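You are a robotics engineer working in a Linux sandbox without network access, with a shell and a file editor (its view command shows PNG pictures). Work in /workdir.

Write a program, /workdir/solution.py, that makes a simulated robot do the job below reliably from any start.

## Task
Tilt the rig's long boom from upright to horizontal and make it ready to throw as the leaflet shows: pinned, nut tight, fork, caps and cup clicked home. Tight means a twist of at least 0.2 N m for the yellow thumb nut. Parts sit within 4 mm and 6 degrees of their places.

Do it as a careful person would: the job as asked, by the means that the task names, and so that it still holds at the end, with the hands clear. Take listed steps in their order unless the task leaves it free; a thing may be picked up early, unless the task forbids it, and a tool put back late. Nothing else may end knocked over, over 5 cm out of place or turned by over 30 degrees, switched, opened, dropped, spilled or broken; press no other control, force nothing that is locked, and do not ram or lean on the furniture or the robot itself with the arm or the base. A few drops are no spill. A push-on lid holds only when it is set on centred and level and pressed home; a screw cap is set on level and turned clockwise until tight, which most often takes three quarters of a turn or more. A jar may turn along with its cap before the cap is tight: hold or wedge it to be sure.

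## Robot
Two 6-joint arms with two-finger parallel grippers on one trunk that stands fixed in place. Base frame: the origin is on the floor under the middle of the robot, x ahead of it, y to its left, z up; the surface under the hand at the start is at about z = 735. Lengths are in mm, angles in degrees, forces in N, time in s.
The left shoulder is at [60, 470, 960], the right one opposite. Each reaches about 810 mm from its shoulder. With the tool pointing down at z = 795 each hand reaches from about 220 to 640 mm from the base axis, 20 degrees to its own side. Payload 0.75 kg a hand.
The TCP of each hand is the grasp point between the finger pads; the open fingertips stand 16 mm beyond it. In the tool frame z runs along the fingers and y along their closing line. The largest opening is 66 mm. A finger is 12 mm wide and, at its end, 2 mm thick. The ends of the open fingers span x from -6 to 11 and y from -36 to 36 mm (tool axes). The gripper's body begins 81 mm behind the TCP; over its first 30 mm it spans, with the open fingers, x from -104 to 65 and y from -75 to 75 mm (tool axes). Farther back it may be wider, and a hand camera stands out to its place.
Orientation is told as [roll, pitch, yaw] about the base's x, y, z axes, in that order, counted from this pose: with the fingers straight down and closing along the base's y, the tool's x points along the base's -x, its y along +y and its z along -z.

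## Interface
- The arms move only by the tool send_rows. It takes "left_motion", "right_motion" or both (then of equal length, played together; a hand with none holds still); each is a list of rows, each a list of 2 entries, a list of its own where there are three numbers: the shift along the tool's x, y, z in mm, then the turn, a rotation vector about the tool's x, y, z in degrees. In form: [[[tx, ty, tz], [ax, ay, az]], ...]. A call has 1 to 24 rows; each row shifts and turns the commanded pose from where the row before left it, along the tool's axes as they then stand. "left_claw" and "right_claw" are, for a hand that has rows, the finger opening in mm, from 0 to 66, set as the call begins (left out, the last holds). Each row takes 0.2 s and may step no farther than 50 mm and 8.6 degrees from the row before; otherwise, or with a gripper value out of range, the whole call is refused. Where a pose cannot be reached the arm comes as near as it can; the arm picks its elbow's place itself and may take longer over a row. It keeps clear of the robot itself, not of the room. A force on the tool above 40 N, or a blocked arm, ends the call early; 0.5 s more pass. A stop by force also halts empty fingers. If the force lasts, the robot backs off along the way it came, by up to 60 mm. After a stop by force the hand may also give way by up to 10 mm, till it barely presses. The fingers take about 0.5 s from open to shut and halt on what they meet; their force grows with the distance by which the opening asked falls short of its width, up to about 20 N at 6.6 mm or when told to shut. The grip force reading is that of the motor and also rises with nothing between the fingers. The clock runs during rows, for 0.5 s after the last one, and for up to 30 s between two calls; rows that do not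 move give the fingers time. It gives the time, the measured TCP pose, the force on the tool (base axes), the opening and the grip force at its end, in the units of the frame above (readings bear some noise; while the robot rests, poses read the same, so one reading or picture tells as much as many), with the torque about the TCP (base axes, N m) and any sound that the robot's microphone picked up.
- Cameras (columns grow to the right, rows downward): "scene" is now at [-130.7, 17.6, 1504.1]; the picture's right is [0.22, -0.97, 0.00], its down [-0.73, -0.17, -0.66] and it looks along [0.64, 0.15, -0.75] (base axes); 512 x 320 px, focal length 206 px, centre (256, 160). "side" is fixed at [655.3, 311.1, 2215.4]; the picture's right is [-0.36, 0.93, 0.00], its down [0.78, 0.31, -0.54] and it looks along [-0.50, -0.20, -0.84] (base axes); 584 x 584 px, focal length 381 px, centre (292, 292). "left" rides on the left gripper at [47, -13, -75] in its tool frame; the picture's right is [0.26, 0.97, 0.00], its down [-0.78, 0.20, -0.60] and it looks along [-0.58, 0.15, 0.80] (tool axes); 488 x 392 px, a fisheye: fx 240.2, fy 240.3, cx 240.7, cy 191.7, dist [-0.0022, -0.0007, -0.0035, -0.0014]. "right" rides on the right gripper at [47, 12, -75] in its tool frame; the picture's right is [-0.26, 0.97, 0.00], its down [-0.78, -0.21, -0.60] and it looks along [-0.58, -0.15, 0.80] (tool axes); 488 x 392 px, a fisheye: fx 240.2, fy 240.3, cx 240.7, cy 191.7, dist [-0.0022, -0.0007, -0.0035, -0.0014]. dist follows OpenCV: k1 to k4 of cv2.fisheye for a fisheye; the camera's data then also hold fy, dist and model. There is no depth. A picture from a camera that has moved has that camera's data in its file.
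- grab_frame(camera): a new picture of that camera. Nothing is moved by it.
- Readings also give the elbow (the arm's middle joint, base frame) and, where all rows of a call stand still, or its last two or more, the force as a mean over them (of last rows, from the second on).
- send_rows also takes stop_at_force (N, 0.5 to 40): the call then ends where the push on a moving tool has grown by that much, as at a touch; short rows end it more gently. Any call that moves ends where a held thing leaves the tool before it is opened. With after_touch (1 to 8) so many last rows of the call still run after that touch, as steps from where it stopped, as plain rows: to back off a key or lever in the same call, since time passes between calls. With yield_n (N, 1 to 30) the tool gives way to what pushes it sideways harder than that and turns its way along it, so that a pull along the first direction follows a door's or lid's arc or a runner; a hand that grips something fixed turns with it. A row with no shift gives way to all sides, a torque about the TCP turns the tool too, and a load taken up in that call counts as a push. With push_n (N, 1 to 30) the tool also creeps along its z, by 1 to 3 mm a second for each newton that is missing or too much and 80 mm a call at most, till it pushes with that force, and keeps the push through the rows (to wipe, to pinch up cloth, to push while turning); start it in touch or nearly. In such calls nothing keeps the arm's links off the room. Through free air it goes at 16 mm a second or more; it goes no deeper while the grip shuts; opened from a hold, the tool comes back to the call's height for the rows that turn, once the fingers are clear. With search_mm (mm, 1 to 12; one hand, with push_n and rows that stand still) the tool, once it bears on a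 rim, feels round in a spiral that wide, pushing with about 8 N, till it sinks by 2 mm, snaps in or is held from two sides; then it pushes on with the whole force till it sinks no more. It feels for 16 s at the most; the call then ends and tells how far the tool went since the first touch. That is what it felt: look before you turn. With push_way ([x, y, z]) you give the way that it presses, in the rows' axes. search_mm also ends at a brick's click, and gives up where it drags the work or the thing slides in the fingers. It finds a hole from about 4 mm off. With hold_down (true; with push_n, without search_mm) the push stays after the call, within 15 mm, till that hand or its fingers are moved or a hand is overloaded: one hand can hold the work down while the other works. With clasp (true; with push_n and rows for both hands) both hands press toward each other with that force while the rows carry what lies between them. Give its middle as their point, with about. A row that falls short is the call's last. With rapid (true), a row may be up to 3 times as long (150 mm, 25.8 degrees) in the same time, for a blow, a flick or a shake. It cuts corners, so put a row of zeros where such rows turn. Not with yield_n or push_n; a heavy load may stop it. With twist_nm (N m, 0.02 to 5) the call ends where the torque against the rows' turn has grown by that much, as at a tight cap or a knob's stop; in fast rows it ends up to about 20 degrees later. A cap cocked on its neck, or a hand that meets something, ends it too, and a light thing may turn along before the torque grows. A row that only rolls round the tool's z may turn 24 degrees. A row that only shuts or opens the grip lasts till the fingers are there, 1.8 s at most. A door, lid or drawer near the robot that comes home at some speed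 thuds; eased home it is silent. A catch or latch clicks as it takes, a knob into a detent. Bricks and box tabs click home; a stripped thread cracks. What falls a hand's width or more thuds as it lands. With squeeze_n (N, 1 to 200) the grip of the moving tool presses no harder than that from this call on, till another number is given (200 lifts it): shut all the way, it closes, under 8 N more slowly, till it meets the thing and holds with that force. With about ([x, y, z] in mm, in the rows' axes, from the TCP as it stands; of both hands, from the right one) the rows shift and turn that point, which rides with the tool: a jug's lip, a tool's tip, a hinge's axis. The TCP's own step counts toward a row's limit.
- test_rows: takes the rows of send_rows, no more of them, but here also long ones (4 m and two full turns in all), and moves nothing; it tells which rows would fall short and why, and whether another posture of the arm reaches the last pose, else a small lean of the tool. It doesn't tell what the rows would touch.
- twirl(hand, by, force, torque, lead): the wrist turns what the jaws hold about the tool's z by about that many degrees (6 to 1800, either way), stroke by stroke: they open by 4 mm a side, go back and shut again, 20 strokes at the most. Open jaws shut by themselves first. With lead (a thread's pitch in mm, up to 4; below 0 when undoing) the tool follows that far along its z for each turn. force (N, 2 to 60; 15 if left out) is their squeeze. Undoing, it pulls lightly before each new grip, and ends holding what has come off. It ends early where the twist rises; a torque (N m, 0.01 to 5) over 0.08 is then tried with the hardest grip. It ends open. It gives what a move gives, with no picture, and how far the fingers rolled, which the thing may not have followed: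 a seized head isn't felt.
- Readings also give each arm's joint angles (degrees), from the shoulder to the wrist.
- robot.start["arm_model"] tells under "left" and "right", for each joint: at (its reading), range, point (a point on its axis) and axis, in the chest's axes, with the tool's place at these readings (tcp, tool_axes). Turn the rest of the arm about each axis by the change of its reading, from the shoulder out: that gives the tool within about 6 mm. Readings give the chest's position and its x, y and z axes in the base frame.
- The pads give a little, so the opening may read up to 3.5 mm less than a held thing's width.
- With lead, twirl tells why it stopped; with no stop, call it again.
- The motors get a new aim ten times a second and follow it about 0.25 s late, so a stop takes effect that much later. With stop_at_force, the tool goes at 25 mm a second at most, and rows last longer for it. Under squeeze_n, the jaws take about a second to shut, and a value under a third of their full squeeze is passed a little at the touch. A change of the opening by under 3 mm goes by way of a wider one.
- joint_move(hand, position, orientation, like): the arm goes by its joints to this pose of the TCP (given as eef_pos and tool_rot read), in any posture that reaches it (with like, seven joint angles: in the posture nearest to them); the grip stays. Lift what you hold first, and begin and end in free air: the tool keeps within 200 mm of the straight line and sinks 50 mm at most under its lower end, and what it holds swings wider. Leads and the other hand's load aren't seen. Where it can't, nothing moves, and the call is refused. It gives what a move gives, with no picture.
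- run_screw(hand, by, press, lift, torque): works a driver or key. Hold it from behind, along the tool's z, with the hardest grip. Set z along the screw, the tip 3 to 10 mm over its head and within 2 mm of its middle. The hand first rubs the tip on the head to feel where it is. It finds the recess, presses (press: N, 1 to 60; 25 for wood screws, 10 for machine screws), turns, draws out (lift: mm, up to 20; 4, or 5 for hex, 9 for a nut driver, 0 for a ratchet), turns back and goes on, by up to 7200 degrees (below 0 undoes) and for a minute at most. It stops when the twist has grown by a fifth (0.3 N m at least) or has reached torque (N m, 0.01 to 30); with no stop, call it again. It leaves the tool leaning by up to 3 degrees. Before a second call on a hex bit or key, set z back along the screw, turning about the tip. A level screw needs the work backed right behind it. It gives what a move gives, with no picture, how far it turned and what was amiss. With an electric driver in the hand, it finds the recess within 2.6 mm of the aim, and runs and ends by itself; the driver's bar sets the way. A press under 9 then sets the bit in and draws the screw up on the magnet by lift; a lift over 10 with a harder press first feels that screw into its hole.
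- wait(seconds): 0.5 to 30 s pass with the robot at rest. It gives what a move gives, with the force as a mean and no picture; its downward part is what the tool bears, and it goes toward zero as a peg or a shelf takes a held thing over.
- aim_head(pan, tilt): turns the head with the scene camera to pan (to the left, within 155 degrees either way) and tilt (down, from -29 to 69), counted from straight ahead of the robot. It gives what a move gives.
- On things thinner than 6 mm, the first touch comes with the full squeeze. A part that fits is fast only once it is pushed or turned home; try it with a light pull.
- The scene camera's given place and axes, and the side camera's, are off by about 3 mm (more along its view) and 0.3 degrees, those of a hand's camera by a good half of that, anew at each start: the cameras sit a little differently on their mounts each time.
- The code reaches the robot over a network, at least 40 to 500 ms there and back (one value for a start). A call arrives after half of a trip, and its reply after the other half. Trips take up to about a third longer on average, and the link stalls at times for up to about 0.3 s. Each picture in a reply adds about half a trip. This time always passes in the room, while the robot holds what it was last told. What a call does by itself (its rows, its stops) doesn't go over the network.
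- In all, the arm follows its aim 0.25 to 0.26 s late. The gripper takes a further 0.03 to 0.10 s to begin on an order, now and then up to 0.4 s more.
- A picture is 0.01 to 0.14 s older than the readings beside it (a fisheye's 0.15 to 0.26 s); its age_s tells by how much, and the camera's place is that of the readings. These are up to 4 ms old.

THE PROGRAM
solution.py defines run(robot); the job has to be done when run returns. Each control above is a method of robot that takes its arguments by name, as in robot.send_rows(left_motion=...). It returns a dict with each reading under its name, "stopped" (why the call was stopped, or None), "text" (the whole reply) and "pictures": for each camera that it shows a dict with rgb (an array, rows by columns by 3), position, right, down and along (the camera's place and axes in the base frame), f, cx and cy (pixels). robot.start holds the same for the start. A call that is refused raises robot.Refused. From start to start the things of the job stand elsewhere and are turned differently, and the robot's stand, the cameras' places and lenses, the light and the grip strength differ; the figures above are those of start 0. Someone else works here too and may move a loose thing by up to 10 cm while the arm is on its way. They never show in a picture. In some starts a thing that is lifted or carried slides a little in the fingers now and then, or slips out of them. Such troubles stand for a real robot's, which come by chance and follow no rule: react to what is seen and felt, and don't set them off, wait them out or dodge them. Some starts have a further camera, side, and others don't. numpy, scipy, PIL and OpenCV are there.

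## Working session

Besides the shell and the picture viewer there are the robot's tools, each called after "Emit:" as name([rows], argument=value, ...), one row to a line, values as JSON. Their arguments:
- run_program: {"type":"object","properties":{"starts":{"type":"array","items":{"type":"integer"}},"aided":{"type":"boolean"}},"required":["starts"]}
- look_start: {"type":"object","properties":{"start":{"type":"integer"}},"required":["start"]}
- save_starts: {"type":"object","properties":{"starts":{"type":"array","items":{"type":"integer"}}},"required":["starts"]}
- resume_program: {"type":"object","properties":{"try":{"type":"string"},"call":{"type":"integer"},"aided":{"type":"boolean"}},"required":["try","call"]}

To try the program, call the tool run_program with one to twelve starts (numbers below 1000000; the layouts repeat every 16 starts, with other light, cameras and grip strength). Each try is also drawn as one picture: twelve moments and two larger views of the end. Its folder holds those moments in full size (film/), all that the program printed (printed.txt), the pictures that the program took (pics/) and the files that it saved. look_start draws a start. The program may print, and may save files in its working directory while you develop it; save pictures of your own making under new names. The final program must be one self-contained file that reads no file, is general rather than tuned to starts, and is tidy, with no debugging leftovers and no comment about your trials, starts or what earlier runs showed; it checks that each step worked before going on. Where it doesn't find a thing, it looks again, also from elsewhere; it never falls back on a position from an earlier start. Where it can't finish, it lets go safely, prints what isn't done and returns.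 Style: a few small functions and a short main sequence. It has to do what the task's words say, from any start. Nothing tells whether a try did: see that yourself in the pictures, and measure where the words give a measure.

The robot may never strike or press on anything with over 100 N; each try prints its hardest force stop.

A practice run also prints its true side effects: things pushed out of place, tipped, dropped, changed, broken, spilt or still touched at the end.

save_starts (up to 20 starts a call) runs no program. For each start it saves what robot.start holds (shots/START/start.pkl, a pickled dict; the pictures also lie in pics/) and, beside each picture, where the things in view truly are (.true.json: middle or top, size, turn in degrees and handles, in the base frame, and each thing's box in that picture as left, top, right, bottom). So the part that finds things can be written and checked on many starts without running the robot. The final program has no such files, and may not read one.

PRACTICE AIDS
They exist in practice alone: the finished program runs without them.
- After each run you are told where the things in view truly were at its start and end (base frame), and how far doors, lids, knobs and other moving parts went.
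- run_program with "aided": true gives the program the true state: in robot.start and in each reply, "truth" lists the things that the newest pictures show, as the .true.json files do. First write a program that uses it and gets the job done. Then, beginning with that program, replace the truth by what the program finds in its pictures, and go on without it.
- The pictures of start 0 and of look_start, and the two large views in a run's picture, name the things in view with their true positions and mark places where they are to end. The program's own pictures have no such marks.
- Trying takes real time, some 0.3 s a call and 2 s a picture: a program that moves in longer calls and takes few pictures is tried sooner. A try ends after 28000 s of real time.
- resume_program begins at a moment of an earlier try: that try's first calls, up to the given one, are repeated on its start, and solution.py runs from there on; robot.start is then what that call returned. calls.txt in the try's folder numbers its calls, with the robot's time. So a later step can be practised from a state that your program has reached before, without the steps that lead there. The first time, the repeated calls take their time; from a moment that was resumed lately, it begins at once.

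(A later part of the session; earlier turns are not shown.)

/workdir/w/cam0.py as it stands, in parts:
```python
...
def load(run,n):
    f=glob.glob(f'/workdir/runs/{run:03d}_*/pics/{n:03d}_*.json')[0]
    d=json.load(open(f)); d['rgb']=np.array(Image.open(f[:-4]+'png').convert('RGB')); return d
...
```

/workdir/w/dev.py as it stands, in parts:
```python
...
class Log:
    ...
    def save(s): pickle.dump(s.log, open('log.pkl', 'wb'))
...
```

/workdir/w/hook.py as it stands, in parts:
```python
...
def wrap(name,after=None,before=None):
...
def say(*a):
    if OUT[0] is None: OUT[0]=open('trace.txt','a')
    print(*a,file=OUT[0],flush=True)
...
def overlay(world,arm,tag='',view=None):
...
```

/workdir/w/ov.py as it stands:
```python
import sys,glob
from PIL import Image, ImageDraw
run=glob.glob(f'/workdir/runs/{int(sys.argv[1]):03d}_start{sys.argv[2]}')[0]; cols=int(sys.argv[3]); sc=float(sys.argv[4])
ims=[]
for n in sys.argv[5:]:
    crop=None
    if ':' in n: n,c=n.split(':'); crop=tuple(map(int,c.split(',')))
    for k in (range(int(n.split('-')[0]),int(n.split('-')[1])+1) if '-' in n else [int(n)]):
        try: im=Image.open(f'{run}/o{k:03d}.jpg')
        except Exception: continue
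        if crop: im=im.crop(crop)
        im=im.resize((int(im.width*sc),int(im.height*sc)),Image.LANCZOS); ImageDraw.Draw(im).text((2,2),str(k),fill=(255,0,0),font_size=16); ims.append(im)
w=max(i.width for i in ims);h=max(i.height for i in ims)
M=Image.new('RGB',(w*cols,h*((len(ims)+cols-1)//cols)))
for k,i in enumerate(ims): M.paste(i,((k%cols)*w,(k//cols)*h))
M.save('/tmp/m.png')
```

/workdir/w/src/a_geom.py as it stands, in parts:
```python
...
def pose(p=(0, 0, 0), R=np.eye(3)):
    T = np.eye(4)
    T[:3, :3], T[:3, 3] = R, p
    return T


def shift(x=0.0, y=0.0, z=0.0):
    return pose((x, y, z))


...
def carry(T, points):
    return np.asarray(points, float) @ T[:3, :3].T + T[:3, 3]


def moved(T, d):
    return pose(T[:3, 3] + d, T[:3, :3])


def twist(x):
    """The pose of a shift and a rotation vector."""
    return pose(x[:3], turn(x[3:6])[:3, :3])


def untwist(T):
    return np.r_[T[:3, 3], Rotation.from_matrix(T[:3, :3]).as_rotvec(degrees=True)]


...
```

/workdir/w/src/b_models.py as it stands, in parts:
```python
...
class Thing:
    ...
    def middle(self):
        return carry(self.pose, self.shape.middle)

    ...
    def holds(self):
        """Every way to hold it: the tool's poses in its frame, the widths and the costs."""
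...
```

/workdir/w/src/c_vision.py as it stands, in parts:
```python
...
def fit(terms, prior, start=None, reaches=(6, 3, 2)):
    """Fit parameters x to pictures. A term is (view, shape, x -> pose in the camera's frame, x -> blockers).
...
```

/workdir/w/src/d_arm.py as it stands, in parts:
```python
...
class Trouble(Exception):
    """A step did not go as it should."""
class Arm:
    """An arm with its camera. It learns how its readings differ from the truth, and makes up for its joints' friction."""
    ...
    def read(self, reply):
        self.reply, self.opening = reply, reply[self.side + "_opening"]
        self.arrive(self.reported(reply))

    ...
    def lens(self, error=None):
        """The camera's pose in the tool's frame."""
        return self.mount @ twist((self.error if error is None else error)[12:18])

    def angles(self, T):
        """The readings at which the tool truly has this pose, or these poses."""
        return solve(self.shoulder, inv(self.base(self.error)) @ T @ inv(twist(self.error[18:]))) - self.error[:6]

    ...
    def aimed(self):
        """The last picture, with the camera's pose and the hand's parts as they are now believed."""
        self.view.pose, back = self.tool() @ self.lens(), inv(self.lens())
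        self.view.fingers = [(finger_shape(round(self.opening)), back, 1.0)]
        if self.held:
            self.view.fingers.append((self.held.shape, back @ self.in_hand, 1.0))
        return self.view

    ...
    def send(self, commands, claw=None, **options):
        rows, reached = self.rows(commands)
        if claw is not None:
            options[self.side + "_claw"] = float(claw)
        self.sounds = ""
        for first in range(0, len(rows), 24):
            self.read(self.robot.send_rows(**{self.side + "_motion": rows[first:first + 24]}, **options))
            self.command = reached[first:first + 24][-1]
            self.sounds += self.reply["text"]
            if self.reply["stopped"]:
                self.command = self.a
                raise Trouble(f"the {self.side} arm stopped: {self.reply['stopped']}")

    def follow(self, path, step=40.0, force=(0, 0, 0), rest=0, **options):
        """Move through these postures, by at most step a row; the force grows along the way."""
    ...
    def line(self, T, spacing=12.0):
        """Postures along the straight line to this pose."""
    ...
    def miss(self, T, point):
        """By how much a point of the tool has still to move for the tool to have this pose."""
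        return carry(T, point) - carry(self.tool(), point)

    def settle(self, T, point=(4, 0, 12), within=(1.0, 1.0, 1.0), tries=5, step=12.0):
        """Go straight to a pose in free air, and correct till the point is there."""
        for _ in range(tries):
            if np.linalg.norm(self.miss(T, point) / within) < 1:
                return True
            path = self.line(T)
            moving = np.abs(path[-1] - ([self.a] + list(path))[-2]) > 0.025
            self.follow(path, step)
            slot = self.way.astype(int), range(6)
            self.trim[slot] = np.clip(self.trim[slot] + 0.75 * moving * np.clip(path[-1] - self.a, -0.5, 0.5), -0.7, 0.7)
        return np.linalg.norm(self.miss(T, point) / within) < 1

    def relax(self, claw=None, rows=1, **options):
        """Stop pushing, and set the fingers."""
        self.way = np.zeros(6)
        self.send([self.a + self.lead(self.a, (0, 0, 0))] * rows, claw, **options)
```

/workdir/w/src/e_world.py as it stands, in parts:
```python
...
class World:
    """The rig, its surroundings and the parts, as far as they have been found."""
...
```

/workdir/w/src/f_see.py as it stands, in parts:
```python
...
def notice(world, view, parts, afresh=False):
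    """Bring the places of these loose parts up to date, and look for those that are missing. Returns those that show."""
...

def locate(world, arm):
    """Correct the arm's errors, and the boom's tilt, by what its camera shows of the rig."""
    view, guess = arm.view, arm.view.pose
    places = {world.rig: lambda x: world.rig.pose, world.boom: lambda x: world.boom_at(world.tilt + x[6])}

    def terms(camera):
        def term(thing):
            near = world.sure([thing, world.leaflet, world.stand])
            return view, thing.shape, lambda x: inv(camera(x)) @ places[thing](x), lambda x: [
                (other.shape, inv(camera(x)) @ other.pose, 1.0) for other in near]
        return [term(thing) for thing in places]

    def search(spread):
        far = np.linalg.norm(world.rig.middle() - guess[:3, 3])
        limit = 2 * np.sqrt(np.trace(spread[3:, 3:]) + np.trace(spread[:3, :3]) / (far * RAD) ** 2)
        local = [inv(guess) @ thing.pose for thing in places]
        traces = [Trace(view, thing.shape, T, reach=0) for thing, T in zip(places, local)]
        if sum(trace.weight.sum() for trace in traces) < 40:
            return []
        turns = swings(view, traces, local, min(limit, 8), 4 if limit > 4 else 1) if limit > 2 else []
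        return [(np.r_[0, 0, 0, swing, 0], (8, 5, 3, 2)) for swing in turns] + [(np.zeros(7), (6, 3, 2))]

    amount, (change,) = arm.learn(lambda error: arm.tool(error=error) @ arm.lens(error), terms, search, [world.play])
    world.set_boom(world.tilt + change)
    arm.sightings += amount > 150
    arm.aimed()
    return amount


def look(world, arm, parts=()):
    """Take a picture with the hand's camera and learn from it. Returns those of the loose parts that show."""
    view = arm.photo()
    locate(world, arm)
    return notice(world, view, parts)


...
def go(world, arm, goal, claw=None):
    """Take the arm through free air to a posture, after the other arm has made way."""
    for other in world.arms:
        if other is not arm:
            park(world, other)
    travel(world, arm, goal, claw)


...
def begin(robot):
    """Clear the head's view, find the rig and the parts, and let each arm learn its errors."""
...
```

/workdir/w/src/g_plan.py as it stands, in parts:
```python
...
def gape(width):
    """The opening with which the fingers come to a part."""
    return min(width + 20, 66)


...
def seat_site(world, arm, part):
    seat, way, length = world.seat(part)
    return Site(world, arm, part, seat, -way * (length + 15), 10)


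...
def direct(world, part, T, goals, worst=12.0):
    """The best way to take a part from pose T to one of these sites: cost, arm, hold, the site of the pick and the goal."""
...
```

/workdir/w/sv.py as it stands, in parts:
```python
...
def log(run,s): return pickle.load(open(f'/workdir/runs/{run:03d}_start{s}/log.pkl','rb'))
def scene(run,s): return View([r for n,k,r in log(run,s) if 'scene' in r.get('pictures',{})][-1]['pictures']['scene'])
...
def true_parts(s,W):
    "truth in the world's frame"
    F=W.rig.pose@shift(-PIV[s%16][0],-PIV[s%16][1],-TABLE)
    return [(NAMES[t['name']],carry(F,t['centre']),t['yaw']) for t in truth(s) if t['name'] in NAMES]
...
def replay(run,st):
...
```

```bash
cd /workdir/w; cat > /tmp/b.py <<'E'
from sv import *
import f_see as S
run,st=8,10
W,V=replay(run,st)
tp=true_parts(st,W)
D=[p for p in W.parts if p.name=='disc']
print([c for n,c,y in tp if n=='disc'])
notice(W,scene(run,st),W.parts)
def show(): print(' | '.join('%s %.2f'%(p.middle(),p.merit) if p.pose is not None else '-' for p in D))
show()
for i,v in enumerate(V):
    t=time.time(); notice(W,v,W.parts); print(i+1,'%.1f'%(time.time()-t),end=' '); show()
E
python - < /tmp/b.py
```

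```text
[array([469.5, 221.7, 741. ]), array([470.1, 372.7, 741. ]), array([495.1, 131.6, 741. ])]
[469.2 370.7 741. ] 0.08 | [469.6 220.5 741. ] 0.09 | [496.2 131.8 741. ] 0.09
1 4.1 [469.2 370.7 741. ] 0.08 | [469.6 220.5 741. ] 0.09 | [495.4 131.8 741. ] 0.47
2 3.2 [469.2 370.7 741. ] 0.08 | [469.6 220.5 741. ] 0.09 | [495.3 131.7 741. ] 0.49
3 2.4 [469.2 370.7 741. ] 0.08 | [469.3 221.6 741. ] 0.27 | [495.3 131.4 741. ] 0.44
4 2.2 [469.2 370.7 741. ] 0.08 | [469.2 221.7 741. ] 0.27 | [495.3 131.4 741. ] 0.44
5 1.6 [470.4 372.6 741. ] 0.32 | [469.9 221.6 741. ] 0.46 | [495.  131.9 741. ] 0.50
6 0.9 [470.4 372.  741. ] 0.32 | [469.9 221.1 741. ] 0.44 | [495.  131.4 741. ] 0.49
7 2.2 [470.4 372.  741. ] 0.32 | [469.9 221.1 741. ] 0.44 | [495.  131.4 741. ] 0.49
8 1.8 [470.4 372.  741. ] 0.32 | [469.9 221.1 741. ] 0.44 | [495.  131.4 741. ] 0.49
9 1.3 [470.4 372.  741. ] 0.32 | [469.9 221.1 741. ] 0.44 | -
10 0.8 [470.4 372.  741. ] 0.32 | [469.9 221.1 741. ] 0.44 | [499.9 148.5 741. ] 0.17
11 1.5 [470.4 372.  741. ] 0.32 | [469.9 221.1 741. ] 0.44 | [499.9 148.5 741. ] 0.17
12 0.8 [470.4 372.  741. ] 0.32 | [469.9 221.1 741. ] 0.44 | [495.6 132.3 741. ] 0.23
13 0.4 [470.4 372.  741. ] 0.32 | [469.9 221.1 741. ] 0.44 | [495.4 131.8 741. ] 0.24
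14 0.6 [470.4 372.  741. ] 0.32 | [469.9 221.1 741. ] 0.44 | [495.4 131.7 741. ] 0.38
15 0.6 [470.4 372.  741. ] 0.32 | [469.9 221.1 741. ] 0.44 | [495.5 131.4 741. ] 0.36
16 0.6 [471.1 372.3 741. ] 0.48 | [469.9 221.1 741. ] 0.44 | [495.5 131.4 741. ] 0.36
17 0.4 [471.1 372.3 741. ] 0.47 | [469.9 221.1 741. ] 0.44 | [495.5 131.4 741. ] 0.36
18 0.5 [471.1 372.3 741. ] 0.47 | [469.9 221.1 741. ] 0.44 | [495.2 131.8 741. ] 0.43
19 0.4 [471.1 372.3 741. ] 0.47 | [469.9 221.1 741. ] 0.44 | [495.3 131.7 741. ] 0.42
20 0.3 [471.1 372.3 741. ] 0.47 | [469.9 221.1 741. ] 0.44 | [495.3 131.7 741. ] 0.42
21 0.2 [471.1 372.3 741. ] 0.47 | [469.9 221.1 741. ] 0.44 | [495.3 131.7 741. ] 0.42
22 0.4 [471.1 372.3 741. ] 0.47 | [469.9 221.1 741. ] 0.44 | [495.1 131.7 741. ] 0.40
23 0.3 [471.1 372.3 741. ] 0.47 | [469.9 221.1 741. ] 0.44 | [495.1 131.8 741. ] 0.41
24 0.3 [471.1 372.3 741. ] 0.47 | [469.8 221.  741. ] 0.53 | [495.2 131.5 741. ] 0.42
25 0.3 [470.8 372.3 741. ] 0.43 | [469.8 221.2 741. ] 0.60 | [495.2 131.5 741. ] 0.42
26 0.3 [470.  372.4 741. ] 0.38 | [469.8 221.3 741. ] 0.65 | [495.  131.5 741. ] 0.59
27 0.3 [470.1 372.3 741. ] 0.37 | [469.8 221.2 741. ] 0.63 | [495.  131.5 741. ] 0.58
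28 0.3 [470.1 372.3 741. ] 0.37 | [469.4 221.5 741. ] 0.68 | [495.  131.8 741. ] 0.43
29 0.2 [470.1 372.3 741. ] 0.37 | [469.5 221.5 741. ] 0.67 | [495.  131.8 741. ] 0.43
```

```bash
cd /workdir; head -12 runs/008_start10/calls.txt | cut -c1-200; tail -2 runs/008_start10/calls.txt | cut -c1-200; cd w; cat > /tmp/b.py <<'E'
from sv import *
L=log(8,10); print(len(L)); print([n for n,k,r in L[:12]])
r=L[1][2]; print(r.keys()); print(r['text'])
seen=set()
for f in glob.glob('/workdir/runs/*/log.pkl'):
    for n,k,r in pickle.load(open(f,'rb')):
        if n=='send_rows':
            for l in r['text'].split('\n'):
                if not l.startswith(('t:','left_','right_','chest','head')):
                    key=l[:25]
                    if key not in seen: seen.add(key); print(f[-22:-8],r['stopped'],'|',l[:400])
E
python - < /tmp/b.py
```

```text
1 3.3 s send_rows
2 7.8 s send_rows
3 9.1 s aim_head
4 9.2 s grab_frame
5 25.5 s send_rows
6 25.6 s grab_frame
7 25.8 s grab_frame
8 38.1 s send_rows
9 38.2 s grab_frame
10 38.4 s grab_frame
11 48.8 s send_rows
12 53.7 s send_rows
52 194.8 s grab_frame
53 195.0 s grab_frame
54
['start', 'send_rows', 'send_rows', 'aim_head', 'grab_frame', 'send_rows', 'grab_frame', 'grab_frame', 'send_rows', 'grab_frame', 'grab_frame', 'send_rows']
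dict_keys(['stopped', 'text', 't', 'left_eef_pos', 'left_tool_rot', 'left_wrist_force', 'left_wrist_torque', 'left_opening', 'left_grasp_force', 'left_joint angles', 'left_elbow', 'right_eef_pos', 'right_tool_rot', 'right_wrist_force', 'right_wrist_torque', 'right_opening', 'right_grasp_force', 'right_joint angles', 'right_elbow', "left joints allow a turn about the tool's z of", 'chest position', 'chest axes', 'head pan, tilt', 'pictures', 'wall'])
t: 3.3
left_eef_pos: [270.7, 500.8, 1011.4]
left_tool_rot: [-1.0, -0.2, 0.0]
left_wrist_force: [6.0, 0.4, 2.9]
left_wrist_torque: [0.01, 0.19, 0.02]
left_opening: 66.1
left_grasp_force: 0.1
left_joint angles: [-9.2, -27.2, 0.0, 125.4, 1.0, 81.8, -9.4]
left_elbow: [-25.5, 456.2, 1252.8]
right_eef_pos: [349.7, -49.7, 993.8]
right_tool_rot: [-0.7, 0.6, 0.2]
right_wrist_force: [-3.7, -3.5, -1.2]
right_wrist_torque: [0.07, -0.1, -0.01]
right_opening: 66.3
right_grasp_force: 0.0
right_joint angles: [55.4, 33.1, 0.0, 54.0, 0.1, 93.7, 55.2]
right_elbow: [178.6, -291.8, 1182.0]
left joints allow a turn about the tool's z of: [160.0, -180.0]
chest position: [-0.0, 0.1, 960.2]
chest axes: [[1.0, 0.0, 0.0], [0.0, 1.0, 0.0], [0.0, 0.0, 1.0]]
head pan, tilt: [18.2, 53.5]
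uns/007_start1 None | left joints allow a turn about the tool's z of: [160.0, -180.0]
uns/007_start1 None | right joints allow a turn about the tool's z of: [180.0, -160.0]
uns/005_start4 None | stops so far: 4, the hardest at 64 N
uns/003_start0 None | left hand out of reach, approached as far as the arm can: row 2 (row 2: the arm can't take that pose from this posture; short by 11.0 mm and 6.0 degrees)
uns/003_start0 None | right hand out of reach, approached as far as the arm can: row 1 (row 1: the arm is stretched; short by 9.0 mm and 0.0 degrees)
```

```bash
cd /workdir/w; python - <<'E'
import re
p='src/d_arm.py'; s=open(p).read()
s=s.replace('''            if self.reply["stopped"]:
                self.command = self.a
                raise Trouble(f"the {self.side} arm stopped: {self.reply['stopped']}")
''','''            if self.reply["stopped"] or "out of reach" in self.reply["text"]:
                self.command = self.a
                raise Trouble(f"the {self.side} arm stopped: {self.reply['stopped'] or 'out of reach'}")
''')
s=s.replace("self.follow(path, step)\n","self.follow(path, step, rest=1)\n")
open(p,'w').write(s)
p='src/f_see.py'; s=open(p).read()
s=s.replace('''def look(world, arm, parts=()):''','''def look(world, arm, parts=(), afresh=False):''').replace('''    locate(world, arm)
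    return notice(world, view, parts)''','''    locate(world, arm)
    return notice(world, view, parts, afresh)''')
open(p,'w').write(s)
E
cat > src/h_work.py <<'E'
from g_plan import *


# ---------------------------------------------------------------- handling a part

PADS = shift(PAD, 0, 11)


def nearest(poses, T):
    """That of the poses which is turned least from T."""
    return poses[np.einsum("nij,ij->n", poses[:, :3, :3], T[:3, :3]).argmax()]


def reach_for(world, arm, part, hold, tool):
    """Bring the open fingers round a part, looking on the way."""
    go(world, arm, arm.angles(tool @ shift(z=-50)), gape(part.holds[1][hold]))
    for back, within in ((20, 2.0), (0, 1.0)):
        if part not in look(world, arm, [part], afresh=True):
            raise Trouble(f"the {part.name} is not where it was")
        before, tool = tool, nearest(part.pose @ part.twins @ part.holds[0][hold], tool)
        if np.linalg.norm(untwist(inv(before) @ tool) / [8, 8, 8, 15, 15, 15]) > 1:
            raise Trouble(f"the {part.name} has moved")
        arm.settle(tool @ shift(z=-back), within=within, tries=3)


def grip(arm, part, width):
    """Shut the fingers on a part and take it as held."""
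    arm.send([arm.command] * 5, claw=0)
    if not width - 5 < arm.opening < width + 3:
        raise Trouble(f"the {part.name} is not between the fingers")
    arm.held, arm.in_hand = part, inv(arm.tool()) @ part.pose


def square(part, in_hand, hold):
    """The part's pose in the hand once the pads have centred it and lie flat on it."""
    planned = inv(part.holds[0][hold])
    twin = nearest(planned @ inv_all(part.twins), in_hand)
    x = untwist(inv(PADS) @ in_hand @ inv(twin) @ PADS)
    return PADS @ twist(x * [1, 0, 1, 0, 1, 0]) @ inv(PADS) @ twin


def inv_all(poses):
    return np.linalg.inv(poses)


def feel(world, arm):
    """Find in the last picture how the held part sits between the fingers. Returns the share of its edges that show."""
    view, back = copy.copy(arm.view), inv(arm.lens())
    view.fingers = view.fingers[:1]

    def place(x):
        return PADS @ twist(x) @ inv(PADS) @ arm.gripped

    terms = [(view, arm.held.shape, lambda x: back @ place(x), lambda x: [])]
    x, told, share, amount = fit(terms, (2.0, 0.5, 1.5, 1.5, 3, 1.5), reaches=(8, 5, 3, 2))
    arm.in_hand = place(x)
    arm.aimed()
    return share, amount, x


def pick(world, arm, part, hold, tool):
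    reach_for(world, arm, part, hold, tool)
    grip(arm, part, part.holds[1][hold])
    arm.in_hand = arm.gripped = square(part, arm.in_hand, hold)
    arm.load = part.mass
    arm.follow(arm.line(moved(arm.tool(), Z * 30)), 8, rest=1)


def line_up(world, arm, part, tool):
    """Hold the part just before its seat, true to the way in. Returns the tool's pose at home."""
    seat, way, length = world.seat(part)
    go(world, arm, arm.angles(moved(nearest(seat @ part.twins @ inv(arm.in_hand), tool), -way * (length + 22))))
    for back, within in ((9, 1.0), (3, 0.4), (3, 0.3)):
        look(world, arm)
        feel(world, arm)
        seat, way, length = world.seat(part)
        tool = nearest(seat @ part.twins @ inv(arm.in_hand), tool)
        arm.settle(moved(tool, -way * (length + back)), carry(arm.in_hand, part.nose), within + 1.2 * np.abs(way))
    return tool


def short_of(arm, tool, way):
    return arm.miss(tool, carry(arm.in_hand, arm.held.nose)) @ way


def enter(arm, tool, way, length):
    """Lead the part's nose into its seat. Returns whether it went in."""
    for back in (1, -1, -3, -6):
        arm.follow(arm.line(moved(tool, -way * (length + back))), 4, rest=1)
    return short_of(arm, tool, way) < length - 3


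def press(arm, tool, way, force):
    arm.follow(arm.line(tool), 4, way * 2, rest=1)
    for push in force:
        arm.follow([arm.angles(tool)] , 4, way * push, rest=2)
        if "click" in arm.sounds:
            return True
    return False


def let_go(world, arm, spare=10):
    """Open the fingers and draw them back."""
    part, arm.load = arm.held, 0.0
    part.pose = arm.tool() @ arm.in_hand
    arm.relax(rows=2)
    arm.held = None
    arm.send([arm.command] * 4, claw=min(arm.opening + spare + 2, 66))
    arm.follow(arm.line(arm.tool() @ shift(z=-45)), 8, rest=2)
E
cat >> hook.py <<'E'
import f_see as _S
ARMK=('error','doubt','way','trim','load','a','command','mount','in_hand','gripped','sightings','opening')
def checkpoint(name,world,extra=None):
    R=world.arms[0].robot; n=len(R.log)-1+getattr(R,'offset',0)
    st=dict(things=[(t.pose,t.fixed,t.merit) for t in world.things],tilt=world.tilt,play=world.play,zone=world.zone,call=n,extra=extra,
            arms=[({k:getattr(a,k,None) for k in ARMK},world.things.index(a.held) if a.held else None) for a in world.arms])
    pickle.dump(st,open(f'cp_{name}.pkl','wb')); say('== checkpoint',name,'call',n); print('cp',name,n)
def start_no(): return int(re.search(r'start(\d+)',os.getcwd()).group(1))
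def restore(robot,run,start,name):
    st=pickle.load(open(f'/workdir/runs/{run:03d}_start{start}/cp_{name}.pkl','rb'))
    class R: pass
    R.start=pickle.load(open(f'/workdir/shots/{start%16}/start.pkl','rb'))
    W=_S.World([_S.Arm(R,x) for x in ('left','right')])
    for t,(p,f,m) in zip(W.things,st['things']): t.pose,t.fixed,t.merit=p,f,m
    W.tilt,W.play,W.zone=st['tilt'],st['play'],st['zone']
    for a,(d,h) in zip(W.arms,st['arms']):
        a.__dict__.update(d); a.robot=robot; a.held=None if h is None else W.things[h]
    if robot is not None: robot.offset=st['call']
    return W,st['extra']
def wrap_method(cls,name,after=None,before=None):
    f=getattr(cls,name)
    def g(*a,**k):
        t=time.time(); c=before(*a,**k) if before else None
        r=f(*a,**k)
        if after: after(r,time.time()-t,c,*a,**k)
        return r
    setattr(cls,name,g)
def notes(text): return [l for l in text.split('\n') if l and not l.startswith(('t:','left_','right_','chest','head','left joints','right joints'))]
def standard(S):
    from sv import true_parts
    def looked(r,dt,c,world,arm,parts=(),afresh=False):
        tp=true_parts(start_no(),world)
        say('look',arm.side,overlay(world,arm) if not arm.held else '','%.1fs'%dt,arm.a.round(),' '.join('%s%s %.2f:%.0f'%(p.name[:3],'*'*(p in r),p.merit,min([np.linalg.norm(p.middle()-q) for n,q,y in tp if n==p.name]+[999])) for p in parts if p.pose is not None))
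    wrap('look',looked)
    wrap('locate',lambda r,dt,c,world,arm: say(' locate %.0f'%r,S.untwist(S.inv(c)@arm.view.pose).round(1),'tilt %.2f'%world.tilt),lambda world,arm:arm.view.pose.copy())
    wrap('feel',lambda r,dt,c,world,arm: say(' feel',overlay(world,arm),r))
    def followed(r,dt,c,arm,path,step=40,force=(0,0,0),**k):
        T=arm.tool(path[-1]); rp=arm.reply
        say('   mv',(T[:3,3]-c[:3,3]).round(1),'miss',arm.miss(T,(4,0,12)).round(1),'dq',np.array2string(path[-1]-arm.a,precision=2),arm.way.astype(int),'F',rp[arm.side+'_wrist_force'],'o',arm.opening,*(['push',np.round(force)] if np.any(force) else []),*notes(arm.sounds))
    wrap_method(S.Arm,'follow',followed,lambda arm,*a,**k: arm.tool())
    for n in ('reach_for','grip','line_up','enter','press','let_go'):
        if hasattr(S,n): wrap(n,lambda r,dt,c,*a,n=n,**k: say('<',n,r if np.ndim(r)==0 else '','%.0fs'%dt),lambda *a,n=n,**k: say('>',n))
E
cat > ../solution.py <<'E'
import sys; sys.path[:0]=['/workdir/w','/workdir/w/src']
from hook import *
import h_work as S
standard(S)
def run(robot):
    robot=Log(robot)
    try:
        world=S.begin(robot); checkpoint('begin',world)
        part=world.parts[0]
        cost,arm,hold,start,goal=S.direct(world,part,part.pose,[S.seat_site(world,a,part) for a in world.arms])
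        say('plan',cost,arm.side,S.untwist(part.holds[0][hold]))
        S.pick(world,arm,part,hold,start.tool(hold)); checkpoint('picked',world,goal.tool(hold))
        tool=S.line_up(world,arm,part,goal.tool(hold)); checkpoint('lined',world,tool)
        seat,way,length=world.seat(part)
        if S.enter(arm,tool,way,length):
            S.press(arm,tool,way,(6,12,18,25))
            S.look(world,arm); S.feel(world,arm)
            S.let_go(world,arm); part.fixed=True
            say('fork off seat',S.untwist(S.inv(seat)@part.pose)); S.look(world,arm); checkpoint('fork',world)
    except S.Trouble as e: print('trouble',e)
    finally: robot.save()
E
```

```text
(no output)
```

Emit:
run_program(starts=[0])

```text
start 0: the program crashed; ended at 69 s after 21 calls; force stops 0; side effects: none; picture: runs/009_start0/film.png
truly, at the start (base frame, mm): trigger pin middle [543.0, -321.0, 744.0], turned -45.0 degrees; boom extension middle [346.0, -175.0, 744.0], turned 34.0 degrees; throwing ball middle [413.0, -18.0, 761.0], turned -84.0 degrees; counterweight disc middle [484.0, -135.0, 741.0], turned 76.0 degrees; counterweight disc middle [477.0, 223.0, 741.0], turned 48.0 degrees; counterweight disc middle [336.0, 130.0, 741.0], turned -116.0 degrees; fork post middle [541.0, -173.0, 790.0], turned 99.0 degrees; locking cap middle [406.0, 251.0, 742.0], turned -78.0 degrees; locking cap middle [383.0, 203.0, 742.0], turned -135.0 degrees; ball cup middle [317.0, -13.0, 747.0], turned -176.0 degrees; yellow thumb nut middle [434.0, 134.0, 742.0], turned 129.0 degrees; rig boom middle [509.0, 49.0, 875.0], turned to 55.0 degrees (shut -8.0, open 58.0); boom leaflet middle [747.0, 61.0, 868.0], turned -94.0 degrees
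truly, at the end (base frame, mm): trigger pin middle [543.0, -321.0, 744.0], turned -45.0 degrees; boom extension middle [346.0, -175.0, 744.0], turned 34.0 degrees; throwing ball middle [413.0, -18.0, 761.0], turned -84.0 degrees; counterweight disc middle [484.0, -135.0, 741.0], turned 76.0 degrees; counterweight disc middle [477.0, 223.0, 741.0], turned 48.0 degrees; counterweight disc middle [336.0, 130.0, 741.0], turned -116.0 degrees; fork post middle [541.0, -173.0, 790.0], turned 99.0 degrees; locking cap middle [406.0, 251.0, 742.0], turned -78.0 degrees; locking cap middle [383.0, 203.0, 742.0], turned -135.0 degrees; ball cup middle [317.0, -13.0, 747.0], turned -176.0 degrees; yellow thumb nut middle [434.0, 134.0, 742.0], turned 129.0 degrees; rig boom middle [509.0, 49.0, 875.0], turned to 55.0 degrees (shut -8.0, open 58.0); headlamp middle [382.0, 579.0, 750.0], turned -80.0 degrees; drive motor middle [451.0, 511.0, 752.0], turned -84.0 degrees; receiver block middle [378.0, 645.0, 746.0], turned -86.0 degrees; green cargo ball middle [563.0, 478.0, 769.0], turned 90.0 degrees
truly, parts that move: rig boom turns from -8 (shut) to 58 (open) degrees: 55 at the start, 55 to 55 on the way, 55 at the end
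Traceback (most recent call last):
  File "solution.py", line 8, in run
    world=S.begin(robot); checkpoint('begin',world)
                          ~~~~~~~~~~^^^^^^^^^^^^^^^
  File "/workdir/w/hook.py", line 37, in checkpoint
    R=world.arms[0].robot; n=len(R.log)-1+getattr(R,'offset',0)
                             ~~~~~~~~~~~~^~~~~~~~~~~~~~~~~~~~~~
TypeError: unsupported operand type(s) for +: 'int' and 'function'
```

```bash
cd /workdir/w; sed -i "s/getattr(R,'offset',0)/R.__dict__.get('offset',0)/" hook.py; cat ../runs/009_start0/trace.txt | cut -c1-200
```

```text
   mv [-62.6 378.5  15.4] miss [-2.7 -0.6 -2.1] dq [-1.16 -0.02  0.43  1.13  0.21 -1.73] [ 1 -1  1  1  1  1] F [6.4, 0.9, 2.2] o 66.0
   mv [ -67.6 -395.    14.6] miss [-0.8 -0.3 -1.2] dq [ 1.25  0.1   0.15 -1.38  0.03  1.46] [-1 -1  1  1  1 -1] F [6.0, -0.8, 1.0] o 66.0
   mv [ 204.3 -389.3  -88.6] miss [-1.4  1.9 -8.5] dq [ 0.09  0.59  0.45 -0.18 -0.16  0.25] [-1  1 -1  1 -1  1] F [-5.6, 6.0, 0.0] o 66.0
 locate 431 [-0.6  3.2  5.  -0.3 -1.2  3.7] tilt 55.04
look left 1 11.0s [-43.  21.  93.  10.  32.  17.] for* 0.12:1 pin 0.06:2 ext* 0.07:1 cap 0.07:1 cap 0.07:2 cup* 0.22:1 dis 0.08:1 dis 0.07:1 dis 0.06:3 nut 0.06:1 bal* 0.63:0
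   mv [-34.3 -30.5 -10.6] miss [ -2.4   3.  -11.6] dq [-0.03  0.44  1.4   0.13 -0.64 -0.06] [-1  1 -1 -1  1 -1] F [-6.9, 9.0, -1.5] o 66.0
 locate 426 [ 1.  -1.3  0.  -0.9  0.4 -0.2] tilt 55.09
look left 2 9.7s [-49.  39.  57.   9.  80. -55.] for* 0.34:1 pin 0.06:2 ext 0.07:1 cap* 0.59:1 cap* 0.52:0 cup 0.22:1 dis 0.08:1 dis* 0.53:0 dis* 0.45:1 nut* 0.53:1 bal* 0.63:0
   mv [-171.5  433.6   76.9] miss [ 1.1  0.2 -1.4] dq [-0.89  0.66 -0.16  0.91  0.07 -1.03] [ 1 -1  1 -1  1  1] F [7.0, 0.4, 2.0] o 66.0
   mv [ 144.3  549.6 -137.3] miss [ -1.8  -3.3 -15.7] dq [ 0.02  0.96  0.95 -0.34 -0.59  0.51] [-1  1 -1  1 -1 -1] F [-6.8, -11.0, 0.0] o 66.0
 locate 515 [ 1.8 -4.  -3.8 -1.6  4.6 -4.2] tilt 55.10
look right 3 10.4s [ 63.  44.  62. -31.  50.  84.] for* 0.34:1 pin* 0.20:1 ext 0.07:1 cap 0.59:1 cap 0.52:0 cup 0.22:1 dis 0.08:1 dis* 0.43:0 dis* 0.36:1 nut* 0.41:1 bal* 0.63:0
   mv [ 18.7 -44.4 -10.7] miss [ -2.2  -2.4 -13.7] dq [ 0.07  1.    0.54 -0.02 -0.16  0.15] [-1 -1  1 -1  1 -1] F [6.7, 11.4, -2.7] o 66.0
 locate 575 [-0.  -0.2  0.1  0.1 -0.1  0. ] tilt 55.10
look right 4 7.8s [ 62.  43.  66. -41.  56.  78.] for* 0.50:2 pin* 0.24:1 ext 0.07:1 cap 0.59:1 cap 0.52:0 cup 0.22:1 dis 0.08:1 dis* 0.34:0 dis* 0.38:0 nut 0.41:1 bal 0.63:0
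   mv [ -77.9 -167.   -19. ] miss [-2.3 -2.1 -9. ] dq [ 0.06  1.18  0.06 -0.05  0.26  0.11] [-1 -1  1  1  1 -1] F [7.0, 7.8, -1.3] o 66.0
 locate 230 [-0.2 -0.2 -0.6  0.1 -0.1  0. ] tilt 55.09
look right 5 5.3s [ 47.  27.  86.   1.  75. -20.] for* 0.50:2 pin* 0.49:2 ext* 0.81:0 cap 0.59:1 cap 0.52:0 cup* 0.29:0 dis* 0.33:0 dis* 0.26:1 dis 0.38:0 nut* 0.33:1 bal* 0.63:0
```

Emit:
run_program(starts=[0])

```text
start 0: the program ran to its end; ended at 115 s after 60 calls; force stops 0; side effects: rig fork is still touched; picture: runs/010_start0/film.png
truly, at the start (base frame, mm): trigger pin middle [543.0, -321.0, 744.0], turned -45.0 degrees; boom extension middle [346.0, -175.0, 744.0], turned 34.0 degrees; throwing ball middle [413.0, -18.0, 761.0], turned -84.0 degrees; counterweight disc middle [484.0, -135.0, 741.0], turned 76.0 degrees; counterweight disc middle [477.0, 223.0, 741.0], turned 48.0 degrees; counterweight disc middle [336.0, 130.0, 741.0], turned -116.0 degrees; fork post middle [541.0, -173.0, 790.0], turned 99.0 degrees; locking cap middle [406.0, 251.0, 742.0], turned -78.0 degrees; locking cap middle [383.0, 203.0, 742.0], turned -135.0 degrees; ball cup middle [317.0, -13.0, 747.0], turned -176.0 degrees; yellow thumb nut middle [434.0, 134.0, 742.0], turned 129.0 degrees; rig boom middle [509.0, 49.0, 875.0], turned to 55.0 degrees (shut -8.0, open 58.0); boom leaflet middle [747.0, 61.0, 868.0], turned -94.0 degrees
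truly, at the end (base frame, mm): trigger pin middle [543.0, -321.0, 744.0], turned -45.0 degrees; boom extension middle [346.0, -175.0, 744.0], turned 34.0 degrees; throwing ball middle [413.0, -18.0, 761.0], turned -84.0 degrees; counterweight disc middle [484.0, -135.0, 741.0], turned 76.0 degrees; counterweight disc middle [477.0, 223.0, 741.0], turned 48.0 degrees; counterweight disc middle [336.0, 130.0, 741.0], turned -116.0 degrees; fork post middle [508.0, -25.0, 811.0], turned 91.0 degrees; locking cap middle [406.0, 251.0, 742.0], turned -78.0 degrees; locking cap middle [383.0, 203.0, 742.0], turned -135.0 degrees; ball cup middle [317.0, -13.0, 747.0], turned -176.0 degrees; yellow thumb nut middle [434.0, 134.0, 742.0], turned 129.0 degrees; rig boom middle [509.0, 49.0, 875.0], turned to 55.0 degrees (shut -8.0, open 58.0); boom leaflet middle [747.0, 61.0, 868.0], turned -94.0 degrees; headlamp middle [382.0, 579.0, 750.0], turned -80.0 degrees; drive motor middle [451.0, 511.0, 752.0], turned -84.0 degrees; receiver block middle [378.0, 645.0, 746.0], turned -86.0 degrees
truly, parts that move: rig boom turns from -8 (shut) to 58 (open) degrees: 55 at the start, 55 to 55 on the way, 55 at the end
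cp begin 20
cp picked 34
cp lined 56
```

```bash
cd /workdir; sed -n '/checkpoint begin/,$p' runs/010_start0/trace.txt | cut -c1-200; python w/ov.py 10 0 3 0.55 6-11
```

```text
== checkpoint begin call 20
plan 0.1 right [   0.    -6.5   80.6 -100.8 -100.8  -41.8]
> reach_for
   mv [193.9 -68.1 -35.4] miss [ -2.8  -1.2 -12. ] dq [ 0.13  0.79  0.58 -0.54 -0.63  0.12] [-1  1  1  1 -1 -1] F [1.4, 0.4, 3.1] o 53.2
 locate 126 [ 0.9 -0.2 -1.4  0.2  0.2 -0.2] tilt 55.10
look right 6 3.6s [11. 46. 69. 52. 71. 77.] for* 0.65:1
   mv [ -8.7  21.7 -33.3] miss [ -2.3  -1.8 -11.7] dq [ 0.08  0.8   0.47 -0.51 -0.67  0.2 ] [ 1  1  1  1 -1  1] F [-0.5, -0.6, 3.5] o 53.2
   mv [ -2.3  -1.7 -11.5] miss [-0.7 -2.9 -5.7] dq [-0.19  0.64 -0.3  -0.59  0.37 -0.03] [ 1  1  1 -1 -1  1] F [0.0, -0.2, 3.4] o 53.2
   mv [-0.6 -2.9 -5.6] miss [-2.1 -2.3 -4.5] dq [-0.06  0.08  0.49 -0.48 -0.15  0.18] [-1  1 -1 -1  1 -1] F [-11.0, -1.9, 1.4] o 53.2
 locate 140 [ 0.2  0.3  0.3  0.1 -0.1 -0. ] tilt 55.10
look right 7 3.5s [14. 48. 70. 53. 67. 76.] for* 0.54:1
   mv [ -3.5  11.7 -17.6] miss [-0.7 -0.5 -4.5] dq [ 0.03  0.46 -0.08 -0.21 -0.07  0.09] [ 1  1  1  1 -1  1] F [2.1, -0.1, 2.0] o 53.2
   mv [-0.7 -0.5 -4.5] miss [-0.3 -0.4 -3.6] dq [-0.05  0.4  -0.    0.13 -0.09 -0.22] [ 1  1 -1 -1 -1  1] F [-7.8, -3.5, 2.2] o 53.2
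   mv [-0.3 -0.4 -3.6] miss [-1.2 -0.4 -3.5] dq [-0.03  0.22  0.36  0.23 -0.22 -0.17] [-1  1 -1  1 -1 -1] F [-9.7, -1.6, 1.6] o 53.2
< reach_for None 25s
> grip
< grip None 2s
   mv [-0.  0. 30.] miss [-2.3 -0.6 -8. ] dq [ 0.05  0.74  0.08 -0.19  0.06  0.14] [-1 -1 -1 -1  1  1] F [-0.6, 0.4, -5.9] o 31.5
== checkpoint picked call 34
> line_up
   mv [-37.3 146.7   6.1] miss [-2.2  0.7 -4.9] dq [ 0.11  0.38  0.26  0.42 -0.1  -0.17] [ 1  1 -1 -1 -1  1] F [-5.5, -4.0, 1.2] o 31.5
 locate 216 [ 0.9  0.1  0.1 -0.1 -0.1 -0. ] tilt 54.98
look right  3.5s [ 32.  47.  64.  51.  52. 101.] 
 feel 8 (np.float64(0.6802245779109343), np.float64(95.94267785141142), array([-0.1, -0.2,  0.3,  0.2,  0.4,  0.5]))
   mv [ -1.6   1.  -17. ] miss [-2.6 -1.7 -7.6] dq [ 0.01  0.43  0.41 -0.1   0.08  0.08] [ 1  1  1  1 -1 -1] F [2.2, 0.5, 2.1] o 31.5
   mv [-2.5 -1.6 -7.5] miss [ 0.5 -0.4 -3.2] dq [-0.09  0.44 -0.2   0.17  0.05 -0.06] [ 1  1  1 -1  1  1] F [1.1, 1.3, 1.5] o 31.5
   mv [ 0.5 -0.4 -3.2] miss [-1.6  0.5 -5.3] dq [ 0.14  0.41  0.2   0.16 -0.25  0.03] [-1  1 -1  1  1 -1] F [-8.8, -5.3, 1.7] o 31.5
   mv [-1.6  0.5 -5.3] miss [-1.8 -0.7 -4.7] dq [ 0.05  0.32  0.11 -0.19  0.15  0.05] [ 1  1  1  1 -1  1] F [2.2, 0.9, 2.5] o 31.5
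   mv [-1.8 -0.6 -4.6] miss [ 0.9 -0.8 -1.2] dq [-0.04  0.04  0.09 -0.15 -0.27  0.05] [ 1  1  1 -1  1  1] F [-3.3, -2.3, 1.8] o 31.5
 locate 230 [-0.   0.2  0.   0.1  0.  -0. ] tilt 55.05
look right  3.3s [ 33.  49.  65.  52.  51. 100.] 
 feel 9 (np.float64(0.6749576644577989), np.float64(96.2322804817212), array([ 0. , -0.2,  0.2,  0.4,  0.4,  0.4]))
   mv [ 1.9 -0.5 -7. ] miss [ 0.5 -0.6 -3. ] dq [-0.02  0.16  0.28  0.18 -0.49 -0.26] [-1  1  1  1 -1 -1] F [0.0, 0.2, 2.9] o 31.5
   mv [ 0.5 -0.6 -3. ] miss [-0.1 -0.4 -1.3] dq [ 0.01  0.12 -0.09 -0.28  0.07  0.32] [-1  1  1  1 -1 -1] F [-1.2, -1.4, 1.8] o 31.5
   mv [-0.1 -0.4 -1.3] miss [-0.2 -0.  -0.9] dq [ 0.02  0.12 -0.11 -0.15  0.09  0.32] [-1  1 -1 -1  1  1] F [-6.7, -3.4, 0.3] o 31.5
   mv [-0.2 -0.  -0.9] miss [-0.4 -0.  -0.9] dq [ 0.03  0.08 -0.04 -0.13  0.06  0.29] [-1  1 -1 -1  1  1] F [-5.4, -3.8, 1.6] o 31.5
   mv [-0.4 -0.  -0.9] miss [-0.5 -0.1 -1. ] dq [ 0.02  0.09 -0.04 -0.14  0.11  0.15] [ 1  1 -1 -1  1  1] F [-7.2, -4.7, 0.0] o 31.5
 locate 234 [-0.   0.2  0.   0.  -0.   0. ] tilt 55.15
look right  3.2s [33. 49. 65. 53. 50. 99.] 
 feel 10 (np.float64(0.6419569035815228), np.float64(95.68368418498534), array([-0.1, -0.2,  0.2,  0. ,  0.5,  0.7]))
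   mv [ 0.6  0.1 -0.3] miss [-0.7 -0.4 -3. ] dq [-0.07  0.34 -0.04  0.23  0.2  -0.93] [-1  1 -1 -1  1  1] F [-11.2, -6.0, 0.8] o 31.5
   mv [-0.6 -0.4 -3. ] miss [-0.7 -0.1 -4. ] dq [ 0.04  0.32  0.14  0.14 -0.19  0.  ] [-1  1 -1  1  1 -1] F [-4.7, -2.6, 1.8] o 31.5
   mv [-0.7 -0.1 -4. ] miss [-0.5  0.1 -1.8] dq [-0.02  0.3  -0.23  0.04  0.29  0.05] [ 1  1  1  1 -1 -1] F [3.1, 1.1, 2.0] o 31.5
   mv [-0.5  0.1 -1.8] miss [-0.6 -0.8 -3.9] dq [-0.03  0.28  0.17  0.1  -0.1  -0.42] [ 1  1 -1  1  1  1] F [-10.5, -6.8, 1.2] o 31.5
   mv [-0.6 -0.7 -3.9] miss [-1.7 -0.2 -2.7] dq [ 0.14  0.05  0.28 -0.26 -0.13 -0.05] [-1  1  1  1 -1 -1] F [-6.4, -3.3, 1.8] o 31.5
< line_up  48s
== checkpoint lined call 56
> enter
   mv [-1.7 -0.1 -4.7] miss [-0.2 -0.3 -1.6] dq [-0.12  0.32 -0.27  0.21  0.43  0.09] [ 1  1  1 -1 -1 -1] F [0.9, -0.6, 0.3] o 31.5
   mv [-0.1 -0.3 -3.6] miss [-0.4 -1.5 -3.7] dq [-0.13  0.18  0.41  0.39 -0.15 -0.28] [-1  1 -1  1  1 -1] F [-10.3, -6.7, 1.7] o 31.5
   mv [-0.4 -1.5 -5.7] miss [-0.6 -0.9 -3.3] dq [-0.12  0.37 -0.06  0.25  0.28 -0.08] [-1  1  1  1 -1 -1] F [1.5, 1.3, 1.2] o 31.5
   mv [-0.5 -0.9 -6.3] miss [ 0.4 -0.2 -4.6] dq [-0.1   0.68 -0.42  0.17  0.2  -0.19] [-1  1  1  1  1 -1] F [2.6, 1.4, 2.5] o 31.5
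< enter False 9s
```

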